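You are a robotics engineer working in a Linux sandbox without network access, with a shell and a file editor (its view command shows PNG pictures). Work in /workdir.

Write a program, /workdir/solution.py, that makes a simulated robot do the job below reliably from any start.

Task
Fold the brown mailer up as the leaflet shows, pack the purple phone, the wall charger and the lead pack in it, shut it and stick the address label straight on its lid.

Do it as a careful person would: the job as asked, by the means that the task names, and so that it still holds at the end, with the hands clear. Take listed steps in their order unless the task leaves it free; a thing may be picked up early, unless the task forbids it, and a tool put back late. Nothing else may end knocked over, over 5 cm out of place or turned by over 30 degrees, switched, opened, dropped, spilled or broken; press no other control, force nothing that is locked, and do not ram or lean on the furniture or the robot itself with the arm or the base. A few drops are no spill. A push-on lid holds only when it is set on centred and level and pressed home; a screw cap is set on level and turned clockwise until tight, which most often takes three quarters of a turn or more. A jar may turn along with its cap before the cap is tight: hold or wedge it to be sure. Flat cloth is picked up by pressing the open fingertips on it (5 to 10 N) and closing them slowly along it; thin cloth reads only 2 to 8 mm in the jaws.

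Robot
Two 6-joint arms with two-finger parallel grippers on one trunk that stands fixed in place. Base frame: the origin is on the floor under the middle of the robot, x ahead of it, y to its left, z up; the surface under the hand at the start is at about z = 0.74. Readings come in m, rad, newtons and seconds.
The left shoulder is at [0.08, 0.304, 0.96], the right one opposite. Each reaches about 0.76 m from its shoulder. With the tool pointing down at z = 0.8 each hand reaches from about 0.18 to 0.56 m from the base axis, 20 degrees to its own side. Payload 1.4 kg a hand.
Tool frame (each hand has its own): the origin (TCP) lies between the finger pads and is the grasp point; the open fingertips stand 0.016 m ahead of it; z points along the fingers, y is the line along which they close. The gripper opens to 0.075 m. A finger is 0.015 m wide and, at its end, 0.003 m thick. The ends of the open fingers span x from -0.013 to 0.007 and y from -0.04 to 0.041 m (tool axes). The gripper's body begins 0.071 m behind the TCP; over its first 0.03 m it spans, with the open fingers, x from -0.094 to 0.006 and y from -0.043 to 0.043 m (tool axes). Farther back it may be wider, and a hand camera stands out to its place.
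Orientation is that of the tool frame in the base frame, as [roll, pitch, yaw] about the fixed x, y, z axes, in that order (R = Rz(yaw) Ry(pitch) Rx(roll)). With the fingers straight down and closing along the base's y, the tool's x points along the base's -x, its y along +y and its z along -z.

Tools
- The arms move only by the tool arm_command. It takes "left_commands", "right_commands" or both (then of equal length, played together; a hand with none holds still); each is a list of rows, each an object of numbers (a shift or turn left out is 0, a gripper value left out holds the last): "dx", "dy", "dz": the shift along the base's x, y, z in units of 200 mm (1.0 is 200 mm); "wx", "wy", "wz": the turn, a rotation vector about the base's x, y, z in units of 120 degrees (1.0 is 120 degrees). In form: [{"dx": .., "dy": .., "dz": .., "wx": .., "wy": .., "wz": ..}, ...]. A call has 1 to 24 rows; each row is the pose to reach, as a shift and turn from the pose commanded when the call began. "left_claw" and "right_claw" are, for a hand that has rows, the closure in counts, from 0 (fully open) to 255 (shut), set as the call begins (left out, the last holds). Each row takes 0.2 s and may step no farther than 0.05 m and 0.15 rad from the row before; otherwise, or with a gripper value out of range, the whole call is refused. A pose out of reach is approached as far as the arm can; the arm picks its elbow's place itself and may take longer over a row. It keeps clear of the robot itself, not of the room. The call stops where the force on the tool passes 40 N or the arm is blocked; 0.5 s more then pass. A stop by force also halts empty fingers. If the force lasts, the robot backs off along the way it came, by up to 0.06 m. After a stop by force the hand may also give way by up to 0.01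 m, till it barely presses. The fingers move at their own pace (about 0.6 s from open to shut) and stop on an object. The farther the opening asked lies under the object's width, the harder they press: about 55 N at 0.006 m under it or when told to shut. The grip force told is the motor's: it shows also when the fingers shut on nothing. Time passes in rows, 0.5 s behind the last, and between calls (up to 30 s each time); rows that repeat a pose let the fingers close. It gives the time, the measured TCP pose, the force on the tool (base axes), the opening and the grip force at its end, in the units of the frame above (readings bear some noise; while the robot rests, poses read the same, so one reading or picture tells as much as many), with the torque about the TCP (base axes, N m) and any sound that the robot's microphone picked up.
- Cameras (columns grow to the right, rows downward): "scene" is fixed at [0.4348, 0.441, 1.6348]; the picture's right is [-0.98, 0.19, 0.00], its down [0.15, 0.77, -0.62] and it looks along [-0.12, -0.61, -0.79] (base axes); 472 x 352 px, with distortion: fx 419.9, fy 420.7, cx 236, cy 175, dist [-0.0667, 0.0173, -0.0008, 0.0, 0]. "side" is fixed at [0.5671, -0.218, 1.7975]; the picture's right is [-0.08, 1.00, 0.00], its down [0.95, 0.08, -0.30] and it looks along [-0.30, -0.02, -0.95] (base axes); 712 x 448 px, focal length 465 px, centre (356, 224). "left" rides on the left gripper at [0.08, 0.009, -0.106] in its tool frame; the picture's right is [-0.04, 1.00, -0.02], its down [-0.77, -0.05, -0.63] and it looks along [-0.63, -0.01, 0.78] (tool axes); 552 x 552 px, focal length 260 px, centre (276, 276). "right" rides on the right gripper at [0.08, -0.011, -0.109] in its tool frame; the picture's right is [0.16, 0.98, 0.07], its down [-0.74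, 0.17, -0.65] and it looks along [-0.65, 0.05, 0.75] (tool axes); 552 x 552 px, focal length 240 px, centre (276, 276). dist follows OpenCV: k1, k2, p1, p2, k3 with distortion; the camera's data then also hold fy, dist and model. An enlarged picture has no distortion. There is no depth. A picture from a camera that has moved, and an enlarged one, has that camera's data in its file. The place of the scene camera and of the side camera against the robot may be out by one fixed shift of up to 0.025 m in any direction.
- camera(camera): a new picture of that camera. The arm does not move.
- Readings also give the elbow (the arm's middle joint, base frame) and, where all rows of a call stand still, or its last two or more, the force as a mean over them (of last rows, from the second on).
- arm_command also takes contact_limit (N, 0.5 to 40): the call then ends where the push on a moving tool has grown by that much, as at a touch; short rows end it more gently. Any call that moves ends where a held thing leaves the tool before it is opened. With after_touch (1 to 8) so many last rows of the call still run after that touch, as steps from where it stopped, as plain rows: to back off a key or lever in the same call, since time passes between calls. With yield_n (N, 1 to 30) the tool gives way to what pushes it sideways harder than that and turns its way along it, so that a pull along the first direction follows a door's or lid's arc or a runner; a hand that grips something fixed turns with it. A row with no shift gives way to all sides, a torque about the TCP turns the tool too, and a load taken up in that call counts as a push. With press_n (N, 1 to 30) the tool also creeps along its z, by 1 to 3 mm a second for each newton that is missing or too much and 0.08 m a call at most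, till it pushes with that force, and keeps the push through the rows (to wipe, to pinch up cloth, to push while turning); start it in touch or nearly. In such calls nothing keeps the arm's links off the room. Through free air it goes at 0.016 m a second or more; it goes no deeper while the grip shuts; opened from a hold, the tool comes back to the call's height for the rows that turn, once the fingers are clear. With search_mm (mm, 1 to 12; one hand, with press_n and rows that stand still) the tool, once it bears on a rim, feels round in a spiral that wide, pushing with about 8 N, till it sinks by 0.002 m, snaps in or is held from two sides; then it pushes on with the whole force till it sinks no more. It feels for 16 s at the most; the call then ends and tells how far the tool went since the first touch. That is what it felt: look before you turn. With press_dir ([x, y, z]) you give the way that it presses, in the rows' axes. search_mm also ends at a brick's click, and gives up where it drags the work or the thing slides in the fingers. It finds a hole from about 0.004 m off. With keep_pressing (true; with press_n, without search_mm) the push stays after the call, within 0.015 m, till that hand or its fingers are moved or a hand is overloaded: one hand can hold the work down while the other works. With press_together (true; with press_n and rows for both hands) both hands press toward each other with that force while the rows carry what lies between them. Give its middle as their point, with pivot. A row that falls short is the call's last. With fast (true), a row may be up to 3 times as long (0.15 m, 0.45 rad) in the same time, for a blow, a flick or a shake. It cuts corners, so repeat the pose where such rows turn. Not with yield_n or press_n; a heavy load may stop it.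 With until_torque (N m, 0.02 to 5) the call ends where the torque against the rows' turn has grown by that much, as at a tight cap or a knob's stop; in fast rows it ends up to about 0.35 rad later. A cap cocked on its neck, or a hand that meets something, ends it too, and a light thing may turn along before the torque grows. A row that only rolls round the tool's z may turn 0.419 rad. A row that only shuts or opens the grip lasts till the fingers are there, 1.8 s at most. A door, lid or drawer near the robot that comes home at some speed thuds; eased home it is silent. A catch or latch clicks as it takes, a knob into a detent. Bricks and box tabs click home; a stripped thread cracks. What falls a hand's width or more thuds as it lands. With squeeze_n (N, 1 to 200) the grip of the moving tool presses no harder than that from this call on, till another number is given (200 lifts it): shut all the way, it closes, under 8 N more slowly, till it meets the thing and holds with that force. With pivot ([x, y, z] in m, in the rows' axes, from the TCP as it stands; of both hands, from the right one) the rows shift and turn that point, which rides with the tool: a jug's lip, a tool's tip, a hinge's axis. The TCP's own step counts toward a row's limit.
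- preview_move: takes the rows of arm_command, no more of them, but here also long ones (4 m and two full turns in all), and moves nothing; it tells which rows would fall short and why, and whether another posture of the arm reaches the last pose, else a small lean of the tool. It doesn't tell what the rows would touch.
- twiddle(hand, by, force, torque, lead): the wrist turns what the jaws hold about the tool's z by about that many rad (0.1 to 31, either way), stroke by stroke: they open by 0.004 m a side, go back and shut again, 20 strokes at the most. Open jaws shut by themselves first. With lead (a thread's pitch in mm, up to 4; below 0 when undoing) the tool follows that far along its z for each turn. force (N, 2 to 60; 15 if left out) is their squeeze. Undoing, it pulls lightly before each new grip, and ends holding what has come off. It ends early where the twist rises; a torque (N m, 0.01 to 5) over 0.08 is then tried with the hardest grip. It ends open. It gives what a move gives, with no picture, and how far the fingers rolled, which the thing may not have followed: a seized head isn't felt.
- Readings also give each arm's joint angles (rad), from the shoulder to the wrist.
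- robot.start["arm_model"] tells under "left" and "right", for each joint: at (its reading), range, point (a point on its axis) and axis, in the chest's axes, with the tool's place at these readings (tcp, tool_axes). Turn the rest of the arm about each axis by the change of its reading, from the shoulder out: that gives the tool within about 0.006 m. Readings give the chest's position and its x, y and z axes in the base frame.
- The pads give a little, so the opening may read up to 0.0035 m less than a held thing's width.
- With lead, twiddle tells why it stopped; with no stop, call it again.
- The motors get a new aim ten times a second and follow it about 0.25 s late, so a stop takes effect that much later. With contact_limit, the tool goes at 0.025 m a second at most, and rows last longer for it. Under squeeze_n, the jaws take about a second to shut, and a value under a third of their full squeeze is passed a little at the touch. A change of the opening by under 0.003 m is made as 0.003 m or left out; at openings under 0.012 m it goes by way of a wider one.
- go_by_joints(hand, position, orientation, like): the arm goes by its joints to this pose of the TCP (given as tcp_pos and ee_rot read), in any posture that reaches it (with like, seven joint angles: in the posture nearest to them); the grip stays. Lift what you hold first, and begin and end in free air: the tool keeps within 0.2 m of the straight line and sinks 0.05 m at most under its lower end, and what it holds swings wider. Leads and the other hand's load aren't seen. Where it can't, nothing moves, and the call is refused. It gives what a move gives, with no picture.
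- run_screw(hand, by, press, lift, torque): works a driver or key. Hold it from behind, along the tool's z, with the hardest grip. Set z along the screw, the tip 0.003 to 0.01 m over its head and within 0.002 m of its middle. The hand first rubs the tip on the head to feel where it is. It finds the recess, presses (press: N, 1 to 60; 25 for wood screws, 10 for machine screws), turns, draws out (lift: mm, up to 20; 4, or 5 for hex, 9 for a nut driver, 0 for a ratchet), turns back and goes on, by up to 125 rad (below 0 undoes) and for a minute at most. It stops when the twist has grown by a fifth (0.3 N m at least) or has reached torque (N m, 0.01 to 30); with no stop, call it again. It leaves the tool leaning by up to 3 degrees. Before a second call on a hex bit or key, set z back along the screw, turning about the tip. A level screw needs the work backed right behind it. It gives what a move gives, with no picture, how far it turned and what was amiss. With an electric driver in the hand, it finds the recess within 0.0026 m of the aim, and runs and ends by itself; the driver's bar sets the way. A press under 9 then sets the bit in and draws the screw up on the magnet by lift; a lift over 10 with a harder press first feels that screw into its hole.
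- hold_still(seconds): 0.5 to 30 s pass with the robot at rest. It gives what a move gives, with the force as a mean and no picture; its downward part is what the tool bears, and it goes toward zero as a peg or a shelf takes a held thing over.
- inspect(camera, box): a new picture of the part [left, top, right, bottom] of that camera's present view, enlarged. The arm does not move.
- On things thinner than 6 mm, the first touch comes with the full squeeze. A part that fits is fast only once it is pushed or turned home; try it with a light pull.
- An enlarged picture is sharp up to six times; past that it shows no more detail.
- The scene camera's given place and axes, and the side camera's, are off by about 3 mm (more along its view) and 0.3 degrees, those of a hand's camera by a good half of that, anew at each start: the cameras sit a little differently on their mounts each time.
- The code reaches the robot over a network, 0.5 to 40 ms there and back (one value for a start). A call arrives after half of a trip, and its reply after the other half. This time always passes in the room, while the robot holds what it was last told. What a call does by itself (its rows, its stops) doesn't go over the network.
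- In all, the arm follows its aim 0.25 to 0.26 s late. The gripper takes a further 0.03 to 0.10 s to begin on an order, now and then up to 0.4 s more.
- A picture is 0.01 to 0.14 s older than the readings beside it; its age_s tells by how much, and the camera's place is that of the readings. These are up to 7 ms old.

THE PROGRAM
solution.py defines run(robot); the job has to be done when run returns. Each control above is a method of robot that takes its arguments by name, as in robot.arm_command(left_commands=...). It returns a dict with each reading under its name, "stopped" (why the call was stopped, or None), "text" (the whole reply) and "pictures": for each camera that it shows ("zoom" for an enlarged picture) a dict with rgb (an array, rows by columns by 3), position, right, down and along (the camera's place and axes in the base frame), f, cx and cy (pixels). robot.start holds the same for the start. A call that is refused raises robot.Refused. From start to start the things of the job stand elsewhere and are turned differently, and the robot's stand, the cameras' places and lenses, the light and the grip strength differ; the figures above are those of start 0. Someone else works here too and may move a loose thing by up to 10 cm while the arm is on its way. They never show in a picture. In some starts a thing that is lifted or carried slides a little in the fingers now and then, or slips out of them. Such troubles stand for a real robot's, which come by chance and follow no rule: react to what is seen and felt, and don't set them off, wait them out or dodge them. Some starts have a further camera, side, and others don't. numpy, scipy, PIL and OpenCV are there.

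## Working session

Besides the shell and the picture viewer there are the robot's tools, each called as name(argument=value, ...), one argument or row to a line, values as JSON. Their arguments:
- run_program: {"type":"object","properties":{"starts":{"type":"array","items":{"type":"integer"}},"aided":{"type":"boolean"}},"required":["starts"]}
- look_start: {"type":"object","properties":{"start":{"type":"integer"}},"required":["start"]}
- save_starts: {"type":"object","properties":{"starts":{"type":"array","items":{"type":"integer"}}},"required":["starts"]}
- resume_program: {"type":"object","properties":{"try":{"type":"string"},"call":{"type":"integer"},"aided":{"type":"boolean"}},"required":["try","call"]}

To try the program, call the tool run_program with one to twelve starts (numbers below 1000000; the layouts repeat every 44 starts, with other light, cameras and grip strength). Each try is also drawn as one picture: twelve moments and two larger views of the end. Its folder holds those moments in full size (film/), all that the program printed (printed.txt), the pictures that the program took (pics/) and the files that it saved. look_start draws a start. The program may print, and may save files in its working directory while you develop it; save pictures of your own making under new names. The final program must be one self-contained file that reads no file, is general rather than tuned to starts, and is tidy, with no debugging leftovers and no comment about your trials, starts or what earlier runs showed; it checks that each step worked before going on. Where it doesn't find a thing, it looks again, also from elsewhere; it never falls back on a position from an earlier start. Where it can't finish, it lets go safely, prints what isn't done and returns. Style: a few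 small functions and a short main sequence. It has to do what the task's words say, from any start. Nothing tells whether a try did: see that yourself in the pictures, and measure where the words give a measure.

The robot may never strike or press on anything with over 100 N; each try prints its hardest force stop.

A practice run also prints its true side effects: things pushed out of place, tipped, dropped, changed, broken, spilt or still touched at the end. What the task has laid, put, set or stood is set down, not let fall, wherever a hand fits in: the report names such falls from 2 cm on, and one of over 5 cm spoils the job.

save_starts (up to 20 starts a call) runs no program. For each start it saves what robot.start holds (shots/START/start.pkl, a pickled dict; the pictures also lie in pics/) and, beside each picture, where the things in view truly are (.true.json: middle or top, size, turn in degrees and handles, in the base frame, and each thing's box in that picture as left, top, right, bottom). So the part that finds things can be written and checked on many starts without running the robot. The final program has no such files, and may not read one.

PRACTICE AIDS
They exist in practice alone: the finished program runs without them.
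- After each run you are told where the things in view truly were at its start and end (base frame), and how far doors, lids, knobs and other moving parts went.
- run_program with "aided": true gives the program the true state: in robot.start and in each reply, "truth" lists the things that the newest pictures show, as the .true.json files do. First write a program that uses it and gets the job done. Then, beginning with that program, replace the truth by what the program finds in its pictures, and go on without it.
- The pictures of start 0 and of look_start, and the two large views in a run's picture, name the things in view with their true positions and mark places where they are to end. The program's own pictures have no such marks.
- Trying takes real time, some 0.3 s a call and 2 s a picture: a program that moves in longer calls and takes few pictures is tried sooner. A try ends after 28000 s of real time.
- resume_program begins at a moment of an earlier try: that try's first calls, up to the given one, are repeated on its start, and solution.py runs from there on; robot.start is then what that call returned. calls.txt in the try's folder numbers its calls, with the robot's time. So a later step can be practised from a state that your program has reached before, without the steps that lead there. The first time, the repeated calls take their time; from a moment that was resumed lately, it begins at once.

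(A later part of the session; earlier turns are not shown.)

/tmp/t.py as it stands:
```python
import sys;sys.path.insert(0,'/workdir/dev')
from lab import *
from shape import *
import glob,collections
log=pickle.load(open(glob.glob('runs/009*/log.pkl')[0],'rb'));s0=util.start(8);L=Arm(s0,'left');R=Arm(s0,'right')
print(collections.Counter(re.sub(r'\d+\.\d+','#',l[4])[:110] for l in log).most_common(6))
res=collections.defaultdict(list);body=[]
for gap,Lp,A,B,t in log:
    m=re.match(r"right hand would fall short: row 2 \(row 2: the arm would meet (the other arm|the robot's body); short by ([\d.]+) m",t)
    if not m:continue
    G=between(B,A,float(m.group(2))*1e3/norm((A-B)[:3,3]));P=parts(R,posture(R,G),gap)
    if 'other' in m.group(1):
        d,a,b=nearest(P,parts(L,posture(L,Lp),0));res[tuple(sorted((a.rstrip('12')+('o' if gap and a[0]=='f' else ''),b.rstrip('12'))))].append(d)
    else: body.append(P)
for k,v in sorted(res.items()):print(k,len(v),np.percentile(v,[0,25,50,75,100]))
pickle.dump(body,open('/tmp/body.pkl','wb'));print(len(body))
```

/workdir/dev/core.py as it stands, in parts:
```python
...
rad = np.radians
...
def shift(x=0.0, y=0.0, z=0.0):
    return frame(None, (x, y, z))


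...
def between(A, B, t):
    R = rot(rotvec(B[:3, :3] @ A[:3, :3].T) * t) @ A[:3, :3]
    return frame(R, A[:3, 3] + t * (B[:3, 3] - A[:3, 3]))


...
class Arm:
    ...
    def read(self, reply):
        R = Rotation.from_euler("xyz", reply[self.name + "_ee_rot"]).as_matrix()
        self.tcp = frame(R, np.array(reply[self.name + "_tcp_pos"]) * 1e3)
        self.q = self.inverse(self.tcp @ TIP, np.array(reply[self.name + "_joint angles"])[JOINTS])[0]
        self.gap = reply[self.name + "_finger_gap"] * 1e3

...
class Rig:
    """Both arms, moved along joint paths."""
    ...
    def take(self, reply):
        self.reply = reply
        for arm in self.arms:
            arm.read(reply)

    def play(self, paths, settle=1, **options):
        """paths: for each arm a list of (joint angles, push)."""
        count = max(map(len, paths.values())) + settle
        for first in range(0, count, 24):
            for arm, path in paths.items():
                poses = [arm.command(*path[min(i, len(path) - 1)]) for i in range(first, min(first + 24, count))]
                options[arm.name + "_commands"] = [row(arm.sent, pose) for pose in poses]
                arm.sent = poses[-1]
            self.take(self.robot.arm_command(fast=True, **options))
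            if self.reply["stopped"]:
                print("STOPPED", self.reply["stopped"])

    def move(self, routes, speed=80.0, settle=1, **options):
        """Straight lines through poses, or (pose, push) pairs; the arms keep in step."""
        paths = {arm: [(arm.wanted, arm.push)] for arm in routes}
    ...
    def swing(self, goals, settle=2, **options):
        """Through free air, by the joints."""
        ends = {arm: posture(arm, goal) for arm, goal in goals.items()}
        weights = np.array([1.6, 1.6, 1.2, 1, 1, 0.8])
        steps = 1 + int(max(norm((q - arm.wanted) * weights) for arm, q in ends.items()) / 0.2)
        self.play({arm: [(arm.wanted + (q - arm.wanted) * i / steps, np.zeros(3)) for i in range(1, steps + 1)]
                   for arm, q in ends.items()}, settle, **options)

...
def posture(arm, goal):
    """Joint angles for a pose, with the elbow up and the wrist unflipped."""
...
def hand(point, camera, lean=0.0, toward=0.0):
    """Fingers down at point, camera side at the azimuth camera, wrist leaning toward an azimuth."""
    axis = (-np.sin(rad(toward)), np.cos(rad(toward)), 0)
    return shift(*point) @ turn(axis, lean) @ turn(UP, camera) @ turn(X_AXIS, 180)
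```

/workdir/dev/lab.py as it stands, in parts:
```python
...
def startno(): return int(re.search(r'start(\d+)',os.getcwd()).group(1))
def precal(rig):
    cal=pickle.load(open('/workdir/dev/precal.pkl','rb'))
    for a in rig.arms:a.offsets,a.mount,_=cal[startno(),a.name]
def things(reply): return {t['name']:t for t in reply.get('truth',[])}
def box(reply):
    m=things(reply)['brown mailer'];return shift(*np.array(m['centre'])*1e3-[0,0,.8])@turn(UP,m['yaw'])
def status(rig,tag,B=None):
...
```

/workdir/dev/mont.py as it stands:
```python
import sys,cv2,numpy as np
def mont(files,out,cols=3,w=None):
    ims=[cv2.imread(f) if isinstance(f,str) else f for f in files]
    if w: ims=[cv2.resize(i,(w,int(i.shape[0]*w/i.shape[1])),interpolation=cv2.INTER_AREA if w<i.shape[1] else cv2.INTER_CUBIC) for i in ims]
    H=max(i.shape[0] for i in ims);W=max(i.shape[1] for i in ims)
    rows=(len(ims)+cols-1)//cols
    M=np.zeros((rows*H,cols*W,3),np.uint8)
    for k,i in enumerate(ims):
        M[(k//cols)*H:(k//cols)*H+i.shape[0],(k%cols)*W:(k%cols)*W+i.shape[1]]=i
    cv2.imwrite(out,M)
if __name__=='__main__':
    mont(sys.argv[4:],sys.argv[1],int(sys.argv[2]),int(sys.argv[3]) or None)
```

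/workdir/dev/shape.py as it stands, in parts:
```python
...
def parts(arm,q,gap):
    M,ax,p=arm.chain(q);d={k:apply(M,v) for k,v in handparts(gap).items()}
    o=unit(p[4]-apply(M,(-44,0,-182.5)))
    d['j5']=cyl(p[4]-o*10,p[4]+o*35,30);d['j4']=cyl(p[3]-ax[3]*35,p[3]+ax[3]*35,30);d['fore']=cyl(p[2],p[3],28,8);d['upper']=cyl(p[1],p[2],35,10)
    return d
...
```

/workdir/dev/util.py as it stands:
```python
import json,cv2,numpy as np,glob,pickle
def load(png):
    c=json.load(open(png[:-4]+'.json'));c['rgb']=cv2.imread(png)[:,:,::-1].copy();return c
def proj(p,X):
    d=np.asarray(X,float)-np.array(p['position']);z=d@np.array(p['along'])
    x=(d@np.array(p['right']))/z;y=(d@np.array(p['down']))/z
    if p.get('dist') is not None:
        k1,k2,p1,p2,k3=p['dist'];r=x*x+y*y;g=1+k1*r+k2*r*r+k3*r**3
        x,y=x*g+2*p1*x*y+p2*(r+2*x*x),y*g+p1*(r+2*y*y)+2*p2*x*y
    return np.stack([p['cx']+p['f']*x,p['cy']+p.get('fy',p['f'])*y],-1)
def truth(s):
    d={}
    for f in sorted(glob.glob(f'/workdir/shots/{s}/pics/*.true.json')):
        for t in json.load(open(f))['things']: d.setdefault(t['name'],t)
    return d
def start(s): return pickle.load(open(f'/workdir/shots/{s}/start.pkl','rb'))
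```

```bash
cd /workdir && cat > /tmp/t1.py <<'E'
exec(open('/tmp/t.py').read().split('print(coll')[0])
for l in log[:5]:print(l[4])
sh=[(('other' in l[4]),float(m.group(1)),float(m.group(2))) for l in log if (m:=re.search(r'meet.*short by ([\d.]+) m and ([\d.]+)',l[4]))]
sh=np.array(sh)
for o in(0,1):print(np.percentile(sh[sh[:,0]==o,1:]*1e3,[0,10,25,50,75,90,100],axis=0).T)
body=pickle.load(open('/tmp/body.pkl','rb'))
im=np.zeros((500,500,3),np.uint8);acc=np.zeros((500,500))
for P in body:
    X=np.vstack([v for k,v in P.items() if k!='upper']);m=np.zeros((500,500),np.uint8)
    i=(1150-X[:,2]).astype(int);j=X[:,0].astype(int);ok=(i>=0)&(i<500)&(j>=0)&(j<500);m[i[ok],j[ok]]=1;acc+=cv2.morphologyEx(m,cv2.MORPH_CLOSE,np.ones((5,5)))
im=cv2.applyColorMap(np.clip(np.log1p(acc)*55,0,255).astype(np.uint8),cv2.COLORMAP_JET)
for k in range(0,500,50):
    cv2.putText(im,str(k),(k,495),0,.35,(255,255,255));cv2.putText(im,str(1150-k),(0,k),0,.35,(255,255,255));im[::5,k]=255;im[k,::5]=255
cv2.imwrite('/tmp/m.png',im)
E
python3 /tmp/t1.py
```

```text
right hand would fall short: row 2 (row 2: the arm would meet the robot's body; short by 0.147 m and 0.0 rad; no clear posture reaches the last pose from here)
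right hand would fall short: row 2 (row 2: the arm would meet the other arm; short by 0.096 m and 0.0 rad; another posture of the arm reaches the last pose)
right hand would fall short: row 2 (row 2: the arm would meet the other arm; short by 0.066 m and 0.0 rad; no clear posture reaches the last pose from here; it does with the tool turned by [0.035, -0.262, -0.017] rad about the base axes)
right hand would fall short: row 2 (row 2: the arm would meet the robot's body; short by 0.021 m and 0.0 rad; no clear posture reaches the last pose from here)
right hand would fall short: row 2 (row 2: the arm would meet the other arm; short by 0.169 m and 0.0 rad; another posture of the arm reaches the last pose)
[[  4.   18.   36.8  62.   92.8 134.  213. ]
 [  0.    0.    0.    0.    0.    0.  140. ]]
[[  4.   21.   42.   82.  123.  154.8 208. ]
 [  0.    0.    0.    0.    0.    0.    0. ]]
```

View /tmp/m.png

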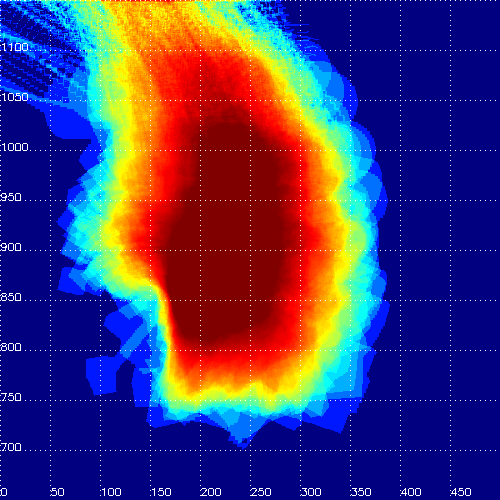

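```bash
cd /workdir && cat > /tmp/t1.py <<'E'
exec(open('/tmp/t.py').read().split('print(coll')[0])
D=collections.defaultdict(list)
for gap,Lp,A,B,t in log[::2]:
    m=re.match(r"right hand would fall short: row 2 \(row 2: the arm would meet (the other arm); short by ([\d.]+) m",t)
    if not m:continue
    G=between(B,A,float(m.group(2))*1e3/norm((A-B)[:3,3]));P=parts(R,posture(R,G),gap);Q=parts(L,posture(L,Lp),0);d={}
    for b,v in Q.items():
        if b in('fore','upper'):continue
        tr=cKDTree(v[::2])
        for a,w in P.items():
            if a in('fore','upper'):continue
            k=tuple(sorted((a.rstrip('12'),b.rstrip('12'))));d[k]=min(d.get(k,99),tr.query(w[::2],distance_upper_bound=50)[0].min())
    for k in d:D[k].append(d[k])
for k,v in sorted(D.items()):print(k,np.sort(v)[[0,2,5,10,20,40]].round())
body=pickle.load(open('/tmp/body.pkl','rb'))
for k in body[0]:
    d=[np.hypot(np.maximum(P[k][:,0]-140,0),np.maximum(np.maximum(P[k][:,2]-845,790-P[k][:,2]),0)).min() for P in body];print(k,np.sort(d)[[0,2,5,10,20,40]].round())
E
python3 /tmp/t1.py | grep -v REACH
```

```text
('cam', 'cam') [ 8. 25. 99. 99. 99. 99.]
('cam', 'f') [ 1.  3. 26. 38. 45. 99.]
('cam', 'j4') [ 1. 26. 41. 47. 99. 99.]
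('cam', 'j5') [ 0.  1.  1.  6. 19. 50.]
('cam', 'motor') [ 1.  1.  1.  1.  4. 39.]
('cam', 'rail') [ 0.  1.  5.  9. 24. 46.]
('cam', 'stalk') [ 1.  2. 12. 19. 38. 99.]
('f', 'f') [ 0.  0.  0.  1.  6. 16.]
('f', 'j4') [42. 99. 99. 99. 99. 99.]
('f', 'j5') [ 3.  9. 16. 23. 35. 49.]
('f', 'motor') [ 0.  1.  1.  2.  4. 18.]
('f', 'rail') [0. 0. 0. 1. 1. 2.]
('f', 'stalk') [ 0.  1.  3. 13. 29. 40.]
('j4', 'j4') [32. 37. 43. 48. 99. 99.]
('j4', 'j5') [13. 15. 18. 20. 24. 28.]
('j4', 'motor') [42. 49. 99. 99. 99. 99.]
('j4', 'rail') [17. 32. 99. 99. 99. 99.]
('j4', 'stalk') [15. 45. 99. 99. 99. 99.]
('j5', 'j5') [11. 13. 15. 15. 17. 19.]
('j5', 'motor') [ 6. 12. 13. 15. 19. 27.]
('j5', 'rail') [ 1.  1.  4.  9. 14. 28.]
('j5', 'stalk') [ 2.  9. 17. 22. 26. 45.]
('motor', 'motor') [ 3. 13. 15. 26. 34. 42.]
('motor', 'rail') [ 0.  1.  1.  1.  4. 10.]
('motor', 'stalk') [ 1.  1.  3.  6. 14. 38.]
('rail', 'rail') [0. 0. 0. 1. 1. 5.]
('rail', 'stalk') [ 1.  1.  2.  4. 19. 30.]
('stalk', 'stalk') [ 3. 16. 24. 30. 99. 99.]
f1 [ 0. 21. 24. 25. 27. 28.]
f2 [ 0. 16. 23. 24. 27. 29.]
rail [ 0.  6. 15. 17. 18. 22.]
motor [ 0.  8. 24. 29. 43. 54.]
stalk [ 0. 13. 15. 20. 27. 43.]
cam [ 0.  3.  7. 10. 20. 27.]
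j5 [  0.   7.  34.  60.  78. 100.]
j4 [ 34.  51.  58.  80. 108. 133.]
fore [ 57.  72.  83.  99. 125. 148.]
upper [84. 87. 88. 90. 93. 95.]
```

```bash
cd /workdir
cat >> dev/lab.py <<'E'
def tolog():
    sys.stdout=open('log.txt','w',buffering=1)
E
python3 - <<'E'
s=open('/workdir/dev/core.py').read()
s=s.replace('''                print("STOPPED", self.reply["stopped"])''','''                print("STOPPED", self.reply["stopped"])
            if "out of reach" in self.reply["text"]:
                raise RuntimeError([l for l in self.reply["text"].split("\\n") if "out of reach" in l])''')
open('/workdir/dev/core.py','w').write(s)
E
cat > solution.py <<'E'
import sys;sys.path.insert(0,'/workdir/dev')
from lab import *
def run(robot):
    tolog();rig=Rig(robot);precal(rig);L,R=rig.arms;B=box(robot.start);st=startno()
    def S(tag): status(rig,tag,B)
    F=lambda u,v,w:B[:3,:3]@np.array([u,v,w])
    def f(v,w):return B@hand((60,v,w),0,lean,-90)@shift(y=-37.5)
    lean=6
    rig.swing({L:B@hand((-75,20,120),180,30,180),R:f(-130,120)},left_claw=255)
    robot.camera(camera='right')
    rig.move({L:[B@hand((-75,20,10),180,30,180)],R:[f(-130,10)]});S('above')
    rig.move({L:[B@hand((-75,20,3.6),180,30,180)]},speed=20);S('at')
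    rig.move({L:[(L.goal,(0,0,-10))]});S('press')
    for lean in(30,15,6):
        rig.move({R:[f(-126,10)]})
        rig.move({R:[f(-126,3*np.sin(rad(lean)))]},speed=20);S(f'---- lean {lean}')
        rig.move({R:[(R.goal,(0,0,-2))]});S('press')
        rig.move({R:[(f(-117.6,0),F(0,1,-1.5))]},speed=20);S('slide')
        rig.move({R:[(f(-117.6,0),F(0,4,-1))]},speed=20);S('push');robot.camera(camera='right')
        for a in(4,10,20):
            rig.move({R:[(f(-56-61.6*np.cos(rad(a)),61.6*np.sin(rad(a))),F(0,3 if a<15 else 1,0))]},speed=20);S(f'lift {a}')
        if things(rig.reply)['brown mailer front wall']['now']>10:break
    for v in(-80,-66,-56):
        rig.move({R:[f(v,35)]},speed=40);S(f'push {v}')
    robot.camera(camera='right')
    rig.move({R:[f(-110,35)]},speed=40);S(f'release')
    rig.take(robot.hold_still(seconds=5));S('wait')
    robot.camera(camera='right')
E
cat > last <<'E'
#!/bin/bash
n=$(ls -d /workdir/runs/* | tail -1 | sed 's/_start.*//'); for d in ${n}_*; do echo "## $d"; cat $d/log.txt; done
E
chmod +x last
```

```text
(no output)
```

run_program(
  starts=[4],
  aided=true,
)

```text
start 4: the program ran to its end; ended at 49 s after 39 calls; force stops 0; side effects: mailer is still touched; picture: runs/010_start4/film.png
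truly, at the start (base frame, m): brown mailer middle [0.408, -0.012, 0.743], turned -110.0 degrees; purple phone middle [0.622, 0.203, 0.75], turned -127.0 degrees; brown mailer inside top [0.412, -0.013, 0.744], turned -110.0 degrees; wall charger middle [0.33, 0.228, 0.75], turned -94.0 degrees; lead pack middle [0.555, 0.292, 0.75], turned -172.0 degrees; address label middle [0.488, -0.35, 0.817], turned -110.0 degrees; blue phone plug middle [0.396, -0.473, 0.746], turned -95.0 degrees; blue usb plug middle [0.391, -0.528, 0.747], turned -95.0 degrees; blue lead middle [0.286, -0.491, 0.744]; black banana plug middle [0.388, -0.586, 0.748], turned -95.0 degrees; black lead middle [0.275, -0.604, 0.744]; black banana plug middle [0.383, -0.642, 0.748], turned -95.0 degrees; label feeder middle [0.526, -0.364, 0.78], turned -110.0 degrees; red banana plug middle [0.378, -0.701, 0.748], turned -95.0 degrees; brown mailer right inner wall middle [0.344, -0.189, 0.743], turned to 0.0 degrees (shut 90.0, open 0.0); brown mailer right wall top middle [0.355, -0.158, 0.743], turned to 0.0 degrees (shut 90.0, open 0.0)
truly, at the end (base frame, m): brown mailer middle [0.418, -0.014, 0.743], turned -106.0 degrees; purple phone middle [0.622, 0.203, 0.75], turned -127.0 degrees; brown mailer inside top [0.422, -0.015, 0.744], turned -106.0 degrees; wall charger middle [0.33, 0.228, 0.75], turned -94.0 degrees; lead pack middle [0.555, 0.292, 0.75], turned -172.0 degrees; address label middle [0.488, -0.35, 0.817], turned -110.0 degrees; brown mailer left outer wall middle [0.453, 0.104, 0.743], turned to 0.0 degrees (shut 90.0, open 0.0); brown mailer right front ear middle [0.305, -0.098, 0.743], turned to 0.0 degrees (shut 90.0, open 0.0); brown mailer front wall middle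 [0.335, 0.011, 0.743], turned to 0.0 degrees (shut 90.0, open 0.0); brown mailer left back ear middle [0.532, 0.071, 0.743], turned to 0.0 degrees (shut 90.0, open 0.0); brown mailer left wall top middle [0.462, 0.136, 0.743], turned to 0.0 degrees (shut 90.0, open 0.0); brown mailer back wall middle [0.502, -0.038, 0.743], turned to 0.0 degrees (shut 90.0, open 0.0); brown mailer left front ear middle [0.368, 0.119, 0.743], turned to 0.0 degrees (shut 90.0, open 0.0); brown mailer left inner wall middle [0.471, 0.167, 0.743], turned to -0.0 degrees (shut 90.0, open 0.0); brown mailer right outer wall middle [0.384, -0.131, 0.743], turned to -0.0 degrees (shut 90.0, open 0.0); brown mailer right wall top middle [0.375, -0.163, 0.743], turned to 0.0 degrees (shut 90.0, open 0.0)
truly, parts that move: brown mailer right inner wall turns from 90 (shut) to 0 (open) degrees: 0 at the start, 0 to 0 on the way, 0 at the end; brown mailer right wall top turns from 90 (shut) to 0 (open) degrees: 0 at the start, 0 to 0 on the way, 0 at the end; brown mailer left outer wall turns from 90 (shut) to 0 (open) degrees: -0 at the start, -0 to -0 on the way, 0 at the end; brown mailer right front ear turns from 90 (shut) to 0 (open) degrees: -0 at the start, -0 to -0 on the way, 0 at the end; brown mailer front wall turns from 90 (shut) to 0 (open) degrees: 0 at the start, 0 to 0 on the way, 0 at the end; brown mailer left back ear turns from 90 (shut) to 0 (open) degrees: 0 at the start, 0 to 0 on the way, 0 at the end; brown mailer left wall top turns from 90 (shut) to 0 (open) degrees: 0 at the start, 0 to 0 on the way, 0 at the end; brown mailer back wall turns from 90 (shut) to 0 (open) degrees: -0 at the start, -0 to -0 on the way, 0 at the end
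```

```bash
cd /workdir && ./last
```

```text
## /workdir/runs/010_start4
5.5 above: M[408, -12, 743] -110 t0  |l e[ 7.7 -4.9 -0.1] |r e[-3.2 -8.  -1.5]
6.7 at: M[408, -12, 743] -110 t0  |l e[ 7.3 -3.   2.7] |r e[-3.8 -7.6 -1.7]
8.2 press: M[408, -12, 743] -110 t0  |l e[ 6.2 -5.3 -3.3] |r e[-3.8 -7.5 -1.7]
10.9 ---- lean 30: M[408, -12, 743] -110 t0  |l e[ 6.2 -5.3 -3.3] |r e[-1.7 -3.3  0.3]
11.8 press: M[408, -12, 743] -110 t0  |l e[ 6.2 -5.3 -3.3] |r e[-1.  -3.7 -2.3]
13.1 slide: M[408, -12, 743] -110 t0  |l e[ 6.1 -5.2 -3.4] |r e[-0.4 -2.  -1.3]
14.3 push: M[409, -12, 743] -109 t0  |l e[ 6.  -5.  -3.4] |r e[-0.1  3.2 -0.3]
15.4 lift 4: M[409, -12, 743] -109 t0  |l e[ 6.  -5.  -3.4] |r e[-1.4  8.6  3.6]
16.5 lift 10: M[409, -12, 743] -109 t0  |l e[ 6.  -5.  -3.4] |r e[-0.5  9.3  4.1]
17.9 lift 20: M[409, -12, 743] -109 t0  |l e[ 6.  -5.  -3.4] |r e[1.1 3.8 0.5]
20.3 ---- lean 15: M[409, -12, 743] -109 t0  |l e[ 6.  -5.  -3.4] |r e[-0.2  1.2  1. ]
21.3 press: M[409, -12, 743] -109 t0  |l e[ 6.  -5.  -3.4] |r e[-0.3 -0.4 -2.2]
22.6 slide: M[409, -12, 743] -109 t0  |l e[ 6.  -5.  -3.4] |r e[-1.9  2.8 -0.9]
23.7 push: M[410, -13, 743] -109 t0  |l e[ 5.8 -4.9 -3.4] |r e[-2.1  6.7  0.6]
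24.9 lift 4: M[410, -13, 743] -109 t0  |l e[ 5.8 -4.9 -3.4] |r e[-1.9 19.5  5.4]
26.0 lift 10: M[410, -13, 743] -109 t0  |l e[ 5.8 -4.9 -3.4] |r e[-0.  17.9  3.6]
27.3 lift 20: M[410, -13, 743] -109 t0  |l e[ 5.8 -4.9 -3.5] |r e[ 1.2  8.3 -0. ]
29.8 ---- lean 6: M[410, -13, 743] -109 t0  |l e[ 5.8 -4.9 -3.4] |r e[-1.4  0.3  1.7]
30.7 press: M[410, -13, 743] -109 t0  |l e[ 5.8 -4.9 -3.4] |r e[-0.7 -1.2 -2.2]
32.1 slide: M[410, -13, 743] -109 t0  |l e[ 5.8 -4.9 -3.4] |r e[-1.8  2.3 -1.5]
33.2 push: M[413, -14, 743] -107 t0  |l e[ 5.2 -4.2 -3.3] |r e[-0.7  9.2 -0.6]
34.4 lift 4: M[414, -14, 743] -106 t0  |l e[ 5.2 -4.2 -3.3] |r e[-4.3 14.4  2.2]
35.5 lift 10: M[414, -14, 743] -106 t0  |l e[ 5.2 -4.2 -3.3] |r e[-3.9 13.4  1.1]
36.8 lift 20: M[414, -14, 743] -106 t0  |l e[ 5.2 -4.2 -3.3] |r e[-1.2  5.4  0.9]
38.5 push -80: M[414, -14, 743] -106 t0  |l e[ 5.4 -4.  -3.3] |r e[  3.3 -18.   -1.8]
39.7 push -66: M[415, -14, 743] -106 t0  |l e[ 4.7 -2.8 -3.4] |r e[  5.8 -28.8   1.6]
40.8 push -56: M[418, -14, 743] -106 t0  |l e[ 3.   0.3 -3.2] |r e[  5.3 -34.7   2.7]
43.0 release: M[418, -14, 743] -106 t0  |l e[ 2.9  0.4 -3.2] |r e[ 1.   0.  -1.4]
48.5 wait: M[418, -14, 743] -106 t0  |l e[ 2.9  0.4 -3.2] |r e[ 1.1  0.1 -1.4]
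```

```bash
cd /workdir && cat > pics.sh <<'E'
#!/bin/bash
# usage: pics.sh cols width [sed range] [run dir]
d=${4:-$(ls -d /workdir/runs/* | tail -1)}
python3 /workdir/dev/mont.py /tmp/m.png $1 $2 $(ls $d/pics/*.png | grep -v /000_ | sed -n "${3:-1,\$p}")
E
chmod +x pics.sh; ./pics.sh 4 440 2,5p
```

```text
(no output)
```

View /tmp/m.png

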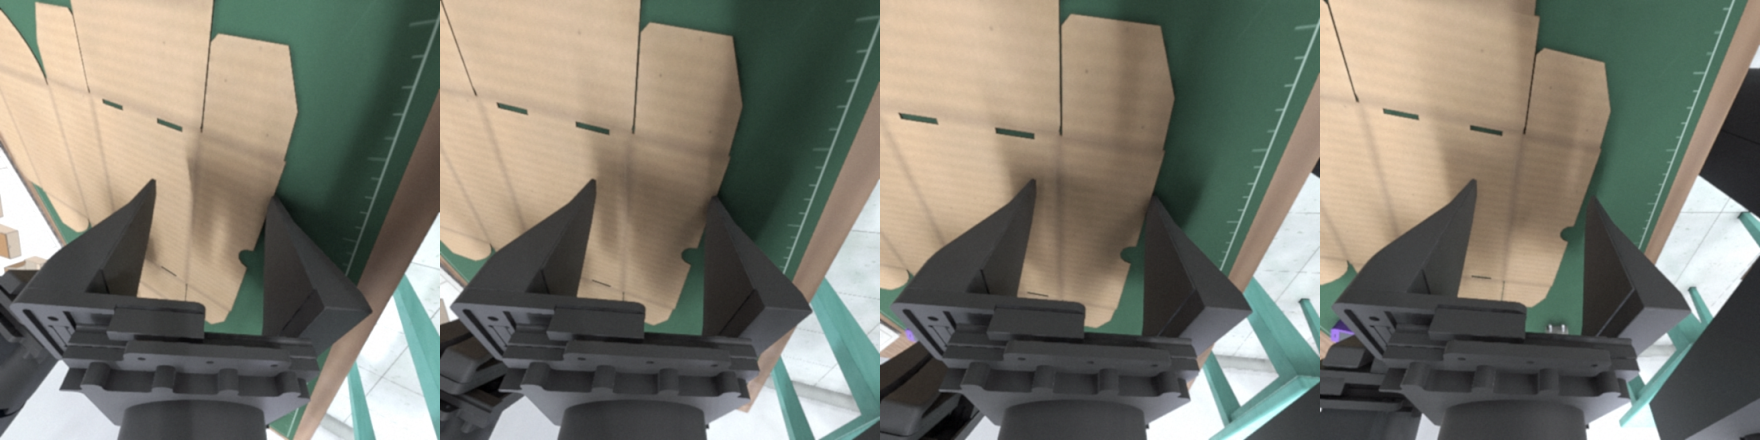

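```bash
cd /workdir && ls dev runs && cat dev/core.py
```

```text
dev:
__pycache__
core.py
flatfit.py
kin.py
lab.py
mont.py
precal.pkl
precal.py
shape.py
util.py

runs:
004_start1
005_start4
006_start4
007_start11
007_start4
007_start8
008_start11
008_start4
008_start8
009_start8
010_start4
import numpy as np
import cv2
from scipy.ndimage import map_coordinates
from scipy.spatial.transform import Rotation

# ---------------------------------------------------------------- geometry (mm, rad)

X_AXIS, Y_AXIS, UP = np.eye(3)
inv = np.linalg.inv
norm = np.linalg.norm
rad = np.radians


def unit(v):
    return np.asarray(v, float) / norm(v)


def rot(v):
    return cv2.Rodrigues(np.asarray(v, float))[0]


def rotvec(R):
    return Rotation.from_matrix(R).as_rotvec()


def frame(R=None, p=(0, 0, 0)):
    M = np.eye(4)
    M[:3, 3] = p
    if R is not None:
        M[:3, :3] = R
    return M


def shift(x=0.0, y=0.0, z=0.0):
    return frame(None, (x, y, z))


def turn(axis, degrees, about=(0, 0, 0)):
    R = rot(unit(axis) * rad(degrees))
    return frame(R, np.asarray(about) - R @ about)


def apply(M, points):
    return np.asarray(points, float) @ M[:3, :3].T + M[:3, 3]


def between(A, B, t):
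    R = rot(rotvec(B[:3, :3] @ A[:3, :3].T) * t) @ A[:3, :3]
    return frame(R, A[:3, 3] + t * (B[:3, 3] - A[:3, 3]))


def offset(A, B):
    """Shift and rotation vector that lead from pose A to pose B."""
    return np.r_[B[:3, 3] - A[:3, 3], rotvec(B[:3, :3] @ A[:3, :3].T)]


# ---------------------------------------------------------------- arms

JOINTS = [0, 1, 3, 4, 5, 6]
TIP = shift(z=16)
STIFFNESS = np.array([80, 80, 80, 10, 10, 10.0])
FRICTION = np.array([7, 4, 6, 9, 10, 10]) * 1e-3
FRICTION_PER_NM = np.array([0, 1.85, 2, 10, 8, 0]) * 1e-3
DROOP = np.array([0, -3, -3, 0, 0, 0]) * 1e-3
FLEX = np.array([0, 1, 1, 5, 1, 0]) * 1e-3
BACKLASH = np.array([4, 1.2, 0.5, 0.9, 1.1, 1.2]) * 1e-3
LINK_MASS = (1.4, 1.0, 0.45, 0.4, 0.7)


class Arm:
    """One arm. Poses are those of the point between the fingertips, in the base frame."""

    def __init__(self, start, name):
        model = start["arm_model"][name]
        chest = np.array(start["chest position"])
        self.name = name
        self.side = 1 if name == "right" else -1
        self.zero = np.array(model["at"])[JOINTS]
        self.low, self.high = np.array(model["range"])[JOINTS].T
        self.points = (np.array(model["point"])[JOINTS] + chest) * 1e3
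        self.axes = np.array([unit(model["axis"][j]) for j in JOINTS])
        axes = Rotation.from_matrix(np.array(model["tool_axes"]).T).as_matrix()
        self.tool = frame(axes, (np.array(model["tcp"]) + chest) * 1e3) @ TIP
        self.offsets = np.zeros(6)
        self.mount = np.eye(4)
        self.trim = np.eye(4)
        self.q = self.zero
        self.read(start)
        self.sent = self.tcp
        self.aim = self.wanted = self.q
        self.way = np.zeros(6)
        self.push = np.zeros(3)

    def chain(self, q):
        """Tip pose by the motors' angles, with each joint's axis and a point on it."""
        R, p, axes, points = np.eye(3), np.zeros(3), [], []
        for axis, point, angle in zip(self.axes, self.points, q - self.zero):
            axes.append(R @ axis)
            points.append(R @ point + p)
            R = R @ rot(axis * angle)
            p = points[-1] - R @ point
        return frame(R, p) @ self.tool, np.array(axes), np.array(points)

    def jacobian(self, q):
        M, axes, points = self.chain(q)
        return M, np.vstack([np.cross(axes, M[:3, 3] - points).T, axes.T])

    def weight(self, q):
        """Torque of the arm's own weight on each joint."""
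        M, axes, p = self.chain(q)
        centres = np.array([*(p[1:4] + p[2:5]) / 2, p[5], apply(M, (-44, 0, -116))])
        mass = np.array(LINK_MASS)[:, None]
        levers = [(mass * (centres - p[j]))[max(j - 1, 0):].sum(0) for j in range(6)]
        return (np.cross(levers, -9.81e-3 * UP) * axes).sum(1)

    def inverse(self, goal, q):
        q = np.array(q, float)
        scale = np.array([1e-3] * 3 + [0.3] * 3)
        for _ in range(30):
            M, J = self.jacobian(q)
            error, J = offset(M, goal) * scale, J * scale[:, None]
            if norm(error) < 2e-5:
                break
            step = np.linalg.solve(J.T @ J + 1e-5 * np.eye(6), J.T @ error)
            q += step * min(1, 0.5 / np.abs(step).max())
            q[2] = max(q[2], 0.3)
        return q, norm(error) * 1e3

    def bend(self, q, way):
        """What the links' angles have over the motors'."""
        return self.offsets + FLEX * self.weight(q) - BACKLASH * way

    def forward(self, q, way):
        return self.trim @ self.mount @ self.chain(q + self.bend(q, way))[0]

    def solve(self, goal, seed):
        """Motor angles for a true pose, and by how many mm it is missed."""
        q, miss = self.inverse(inv(self.trim @ self.mount) @ goal, seed + self.offsets)
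        return q - self.bend(q, 0), miss

    def read(self, reply):
        R = Rotation.from_euler("xyz", reply[self.name + "_ee_rot"]).as_matrix()
        self.tcp = frame(R, np.array(reply[self.name + "_tcp_pos"]) * 1e3)
        self.q = self.inverse(self.tcp @ TIP, np.array(reply[self.name + "_joint angles"])[JOINTS])[0]
        self.gap = reply[self.name + "_finger_gap"] * 1e3

    @property
    def slack(self):
        return np.clip((self.aim - self.q) / 0.008, -1, 1)

    @property
    def pose(self):
        return self.forward(self.q, self.slack)

    @property
    def goal(self):
        return self.forward(self.wanted, 0)

    def command(self, q, push):
        """TCP pose to send so that the soft, sticky joints come to q and press with push (N)."""
        M, J = self.jacobian(q)
        torque = J[:3].T @ push * 1e-3
        self.way = np.clip(self.way + (q - self.wanted) / 0.002 + (torque - J[:3].T @ self.push * 1e-3) / 0.2, -1, 1)
        band = FRICTION + FRICTION_PER_NM * np.abs(self.weight(q) - torque) + BACKLASH
        aim = q + 0.9 * band * self.way + DROOP + torque / STIFFNESS
        self.wanted, self.push = q, push
        self.aim = np.clip(aim, self.low + 0.005, self.high - 0.005)
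        return self.chain(self.aim)[0] @ inv(TIP)


def row(start, pose):
    return dict(zip(("dx", "dy", "dz", "wx", "wy", "wz"),
                    map(float, offset(start, pose) / np.repeat([200, rad(120)], 3))))


class Rig:
    """Both arms, moved along joint paths."""

    def __init__(self, robot):
        self.robot = robot
        self.left, self.right = self.arms = [Arm(robot.start, name) for name in ("left", "right")]
        self.reply = robot.start

    def take(self, reply):
        self.reply = reply
        for arm in self.arms:
            arm.read(reply)

    def play(self, paths, settle=1, **options):
        """paths: for each arm a list of (joint angles, push)."""
        count = max(map(len, paths.values())) + settle
        for first in range(0, count, 24):
            for arm, path in paths.items():
                poses = [arm.command(*path[min(i, len(path) - 1)]) for i in range(first, min(first + 24, count))]
                options[arm.name + "_commands"] = [row(arm.sent, pose) for pose in poses]
                arm.sent = poses[-1]
            self.take(self.robot.arm_command(fast=True, **options))
            if self.reply["stopped"]:
                print("STOPPED", self.reply["stopped"])
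            if "out of reach" in self.reply["text"]:
                raise RuntimeError([l for l in self.reply["text"].split("\n") if "out of reach" in l])

    def move(self, routes, speed=80.0, settle=1, **options):
        """Straight lines through poses, or (pose, push) pairs; the arms keep in step."""
        paths = {arm: [(arm.wanted, arm.push)] for arm in routes}
        last = {arm: (arm.goal, arm.push) for arm in routes}
        for i in range(max(map(len, routes.values()))):
            stops = {arm: route[min(i, len(route) - 1)] for arm, route in routes.items()}
            stops = {arm: s if isinstance(s, tuple) else (s, np.zeros(3)) for arm, s in stops.items()}
            gaps = [offset(last[arm][0], stops[arm][0]) for arm in routes]
            forces = [norm(last[arm][1] - stops[arm][1]) / 3 for arm in routes]
            steps = int(np.ceil(max(1, *forces, *(max(norm(g[:3]) / (0.2 * speed), norm(g[3:]) / 0.15) for g in gaps))))
            for arm, (pose, push) in stops.items():
                for t in np.arange(1, steps + 1) / steps:
                    q, miss = arm.solve(between(last[arm][0], pose, t), paths[arm][-1][0])
                    if miss > 1 or (q < arm.low).any() or (q > arm.high).any():
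                        print("REACH", arm.name, i, round(miss), np.degrees(q).round())
                    paths[arm].append((q, last[arm][1] * (1 - t) + np.asarray(push) * t))
            last = {arm: (pose, np.asarray(push, float)) for arm, (pose, push) in stops.items()}
        self.play({arm: path[1:] for arm, path in paths.items()}, settle, **options)

    def swing(self, goals, settle=2, **options):
        """Through free air, by the joints."""
        ends = {arm: posture(arm, goal) for arm, goal in goals.items()}
        weights = np.array([1.6, 1.6, 1.2, 1, 1, 0.8])
        steps = 1 + int(max(norm((q - arm.wanted) * weights) for arm, q in ends.items()) / 0.2)
        self.play({arm: [(arm.wanted + (q - arm.wanted) * i / steps, np.zeros(3)) for i in range(1, steps + 1)]
                   for arm, q in ends.items()}, settle, **options)

    def grip(self, arm, gap, **options):
        options[arm.name + "_claw"] = int(round(255 * (1 - gap / 75)))
        self.play({arm: [(arm.wanted, arm.push)]}, 2, **options)


def posture(arm, goal):
    """Joint angles for a pose, with the elbow up and the wrist unflipped."""
    wrist = apply(goal, (-44, 0, -180)) - arm.points[0]
    heading = np.arctan2(wrist[1], wrist[0]) * arm.axes[0][2]
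    q, miss = arm.solve(goal, np.array([heading, 0.6, 1.3, 1.0, np.pi / 2, 0]))
    q[5] = (q[5] + np.pi) % (2 * np.pi) - np.pi
    if miss > 1 or (q < arm.low).any() or (q > arm.high).any():
        print("REACH swing", arm.name, round(miss), np.degrees(q).round())
    return q


def hand(point, camera, lean=0.0, toward=0.0):
    """Fingers down at point, camera side at the azimuth camera, wrist leaning toward an azimuth."""
    axis = (-np.sin(rad(toward)), np.cos(rad(toward)), 0)
    return shift(*point) @ turn(axis, lean) @ turn(UP, camera) @ turn(X_AXIS, 180)
```

```bash
cd /workdir && cat dev/lab.py && cat solution.py && cat pics.sh last
```

```text
import sys,os,pickle,re
from core import *
import util
np.set_printoptions(precision=1,suppress=True,linewidth=200)
SHORT={'front wall':'F','back wall':'B','lid':'L','tuck flap':'T'}
for s_ in('left','right'):
    for a_,b_ in{'front ear':'fe','back ear':'be','outer wall':'o','wall top':'t','inner wall':'i','lid wing':'w'}.items():SHORT[s_+' '+a_]=s_[0]+b_
def startno(): return int(re.search(r'start(\d+)',os.getcwd()).group(1))
def precal(rig):
    cal=pickle.load(open('/workdir/dev/precal.pkl','rb'))
    for a in rig.arms:a.offsets,a.mount,_=cal[startno(),a.name]
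def things(reply): return {t['name']:t for t in reply.get('truth',[])}
def box(reply):
    m=things(reply)['brown mailer'];return shift(*np.array(m['centre'])*1e3-[0,0,.8])@turn(UP,m['yaw'])
def status(rig,tag,B=None):
    th=things(rig.reply);o=f"{rig.reply.get('t')} {tag}: "
    if 'brown mailer' in th:
        m=th['brown mailer'];o+=f"M{[round(x*1e3) for x in m['centre']]} {m['yaw']:.0f} t{m['tilt']} "
    o+=' '.join(f"{SHORT[n[13:]]}={t['now']:.0f}" for n,t in sorted(th.items()) if 'now' in t and abs(t['now'])>.5)
    for a in rig.arms:
        R=np.eye(3) if B is None else B[:3,:3].T
        o+=f" |{a.name[0]} e{R@offset(a.goal,a.pose)[:3]}"
    extra=[l for l in rig.reply['text'].split('\n') if not re.match(r'(t:|left_|right_|chest|(left|right) joints allow)',l)]
    print(o,*extra)
def zoom(robot,cam,X,r):
    p=pickle.load(open(f'/workdir/shots/{startno()}/start.pkl','rb'))['pictures'][cam];X=np.array(X)/1e3;u=util.proj(p,X);k=p['f']*r/1e3/((X-p['position'])@p['along'])
    H,W=p['rgb'].shape[:2]
    return robot.inspect(camera=cam,box=[int(max(0,u[0]-k)),int(max(0,u[1]-k)),int(min(W,u[0]+k)),int(min(H,u[1]+k))])
def tolog():
    sys.stdout=open('log.txt','w',buffering=1)
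import sys;sys.path.insert(0,'/workdir/dev')
from lab import *
def run(robot):
    tolog();rig=Rig(robot);precal(rig);L,R=rig.arms;B=box(robot.start);st=startno()
    def S(tag): status(rig,tag,B)
    F=lambda u,v,w:B[:3,:3]@np.array([u,v,w])
    def f(v,w):return B@hand((60,v,w),0,lean,-90)@shift(y=-37.5)
    lean=6
    rig.swing({L:B@hand((-75,20,120),180,30,180),R:f(-130,120)},left_claw=255)
    robot.camera(camera='right')
    rig.move({L:[B@hand((-75,20,10),180,30,180)],R:[f(-130,10)]});S('above')
    rig.move({L:[B@hand((-75,20,3.6),180,30,180)]},speed=20);S('at')
    rig.move({L:[(L.goal,(0,0,-10))]});S('press')
    for lean in(30,15,6):
        rig.move({R:[f(-126,10)]})
        rig.move({R:[f(-126,3*np.sin(rad(lean)))]},speed=20);S(f'---- lean {lean}')
        rig.move({R:[(R.goal,(0,0,-2))]});S('press')
        rig.move({R:[(f(-117.6,0),F(0,1,-1.5))]},speed=20);S('slide')
        rig.move({R:[(f(-117.6,0),F(0,4,-1))]},speed=20);S('push');robot.camera(camera='right')
        for a in(4,10,20):
            rig.move({R:[(f(-56-61.6*np.cos(rad(a)),61.6*np.sin(rad(a))),F(0,3 if a<15 else 1,0))]},speed=20);S(f'lift {a}')
        if things(rig.reply)['brown mailer front wall']['now']>10:break
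    for v in(-80,-66,-56):
        rig.move({R:[f(v,35)]},speed=40);S(f'push {v}')
    robot.camera(camera='right')
    rig.move({R:[f(-110,35)]},speed=40);S(f'release')
    rig.take(robot.hold_still(seconds=5));S('wait')
    robot.camera(camera='right')
#!/bin/bash
# usage: pics.sh cols width [sed range] [run dir]
d=${4:-$(ls -d /workdir/runs/* | tail -1)}
python3 /workdir/dev/mont.py /tmp/m.png $1 $2 $(ls $d/pics/*.png | grep -v /000_ | sed -n "${3:-1,\$p}")
#!/bin/bash
n=$(ls -d /workdir/runs/* | tail -1 | sed 's/_start.*//'); for d in ${n}_*; do echo "## $d"; cat $d/log.txt; done
```

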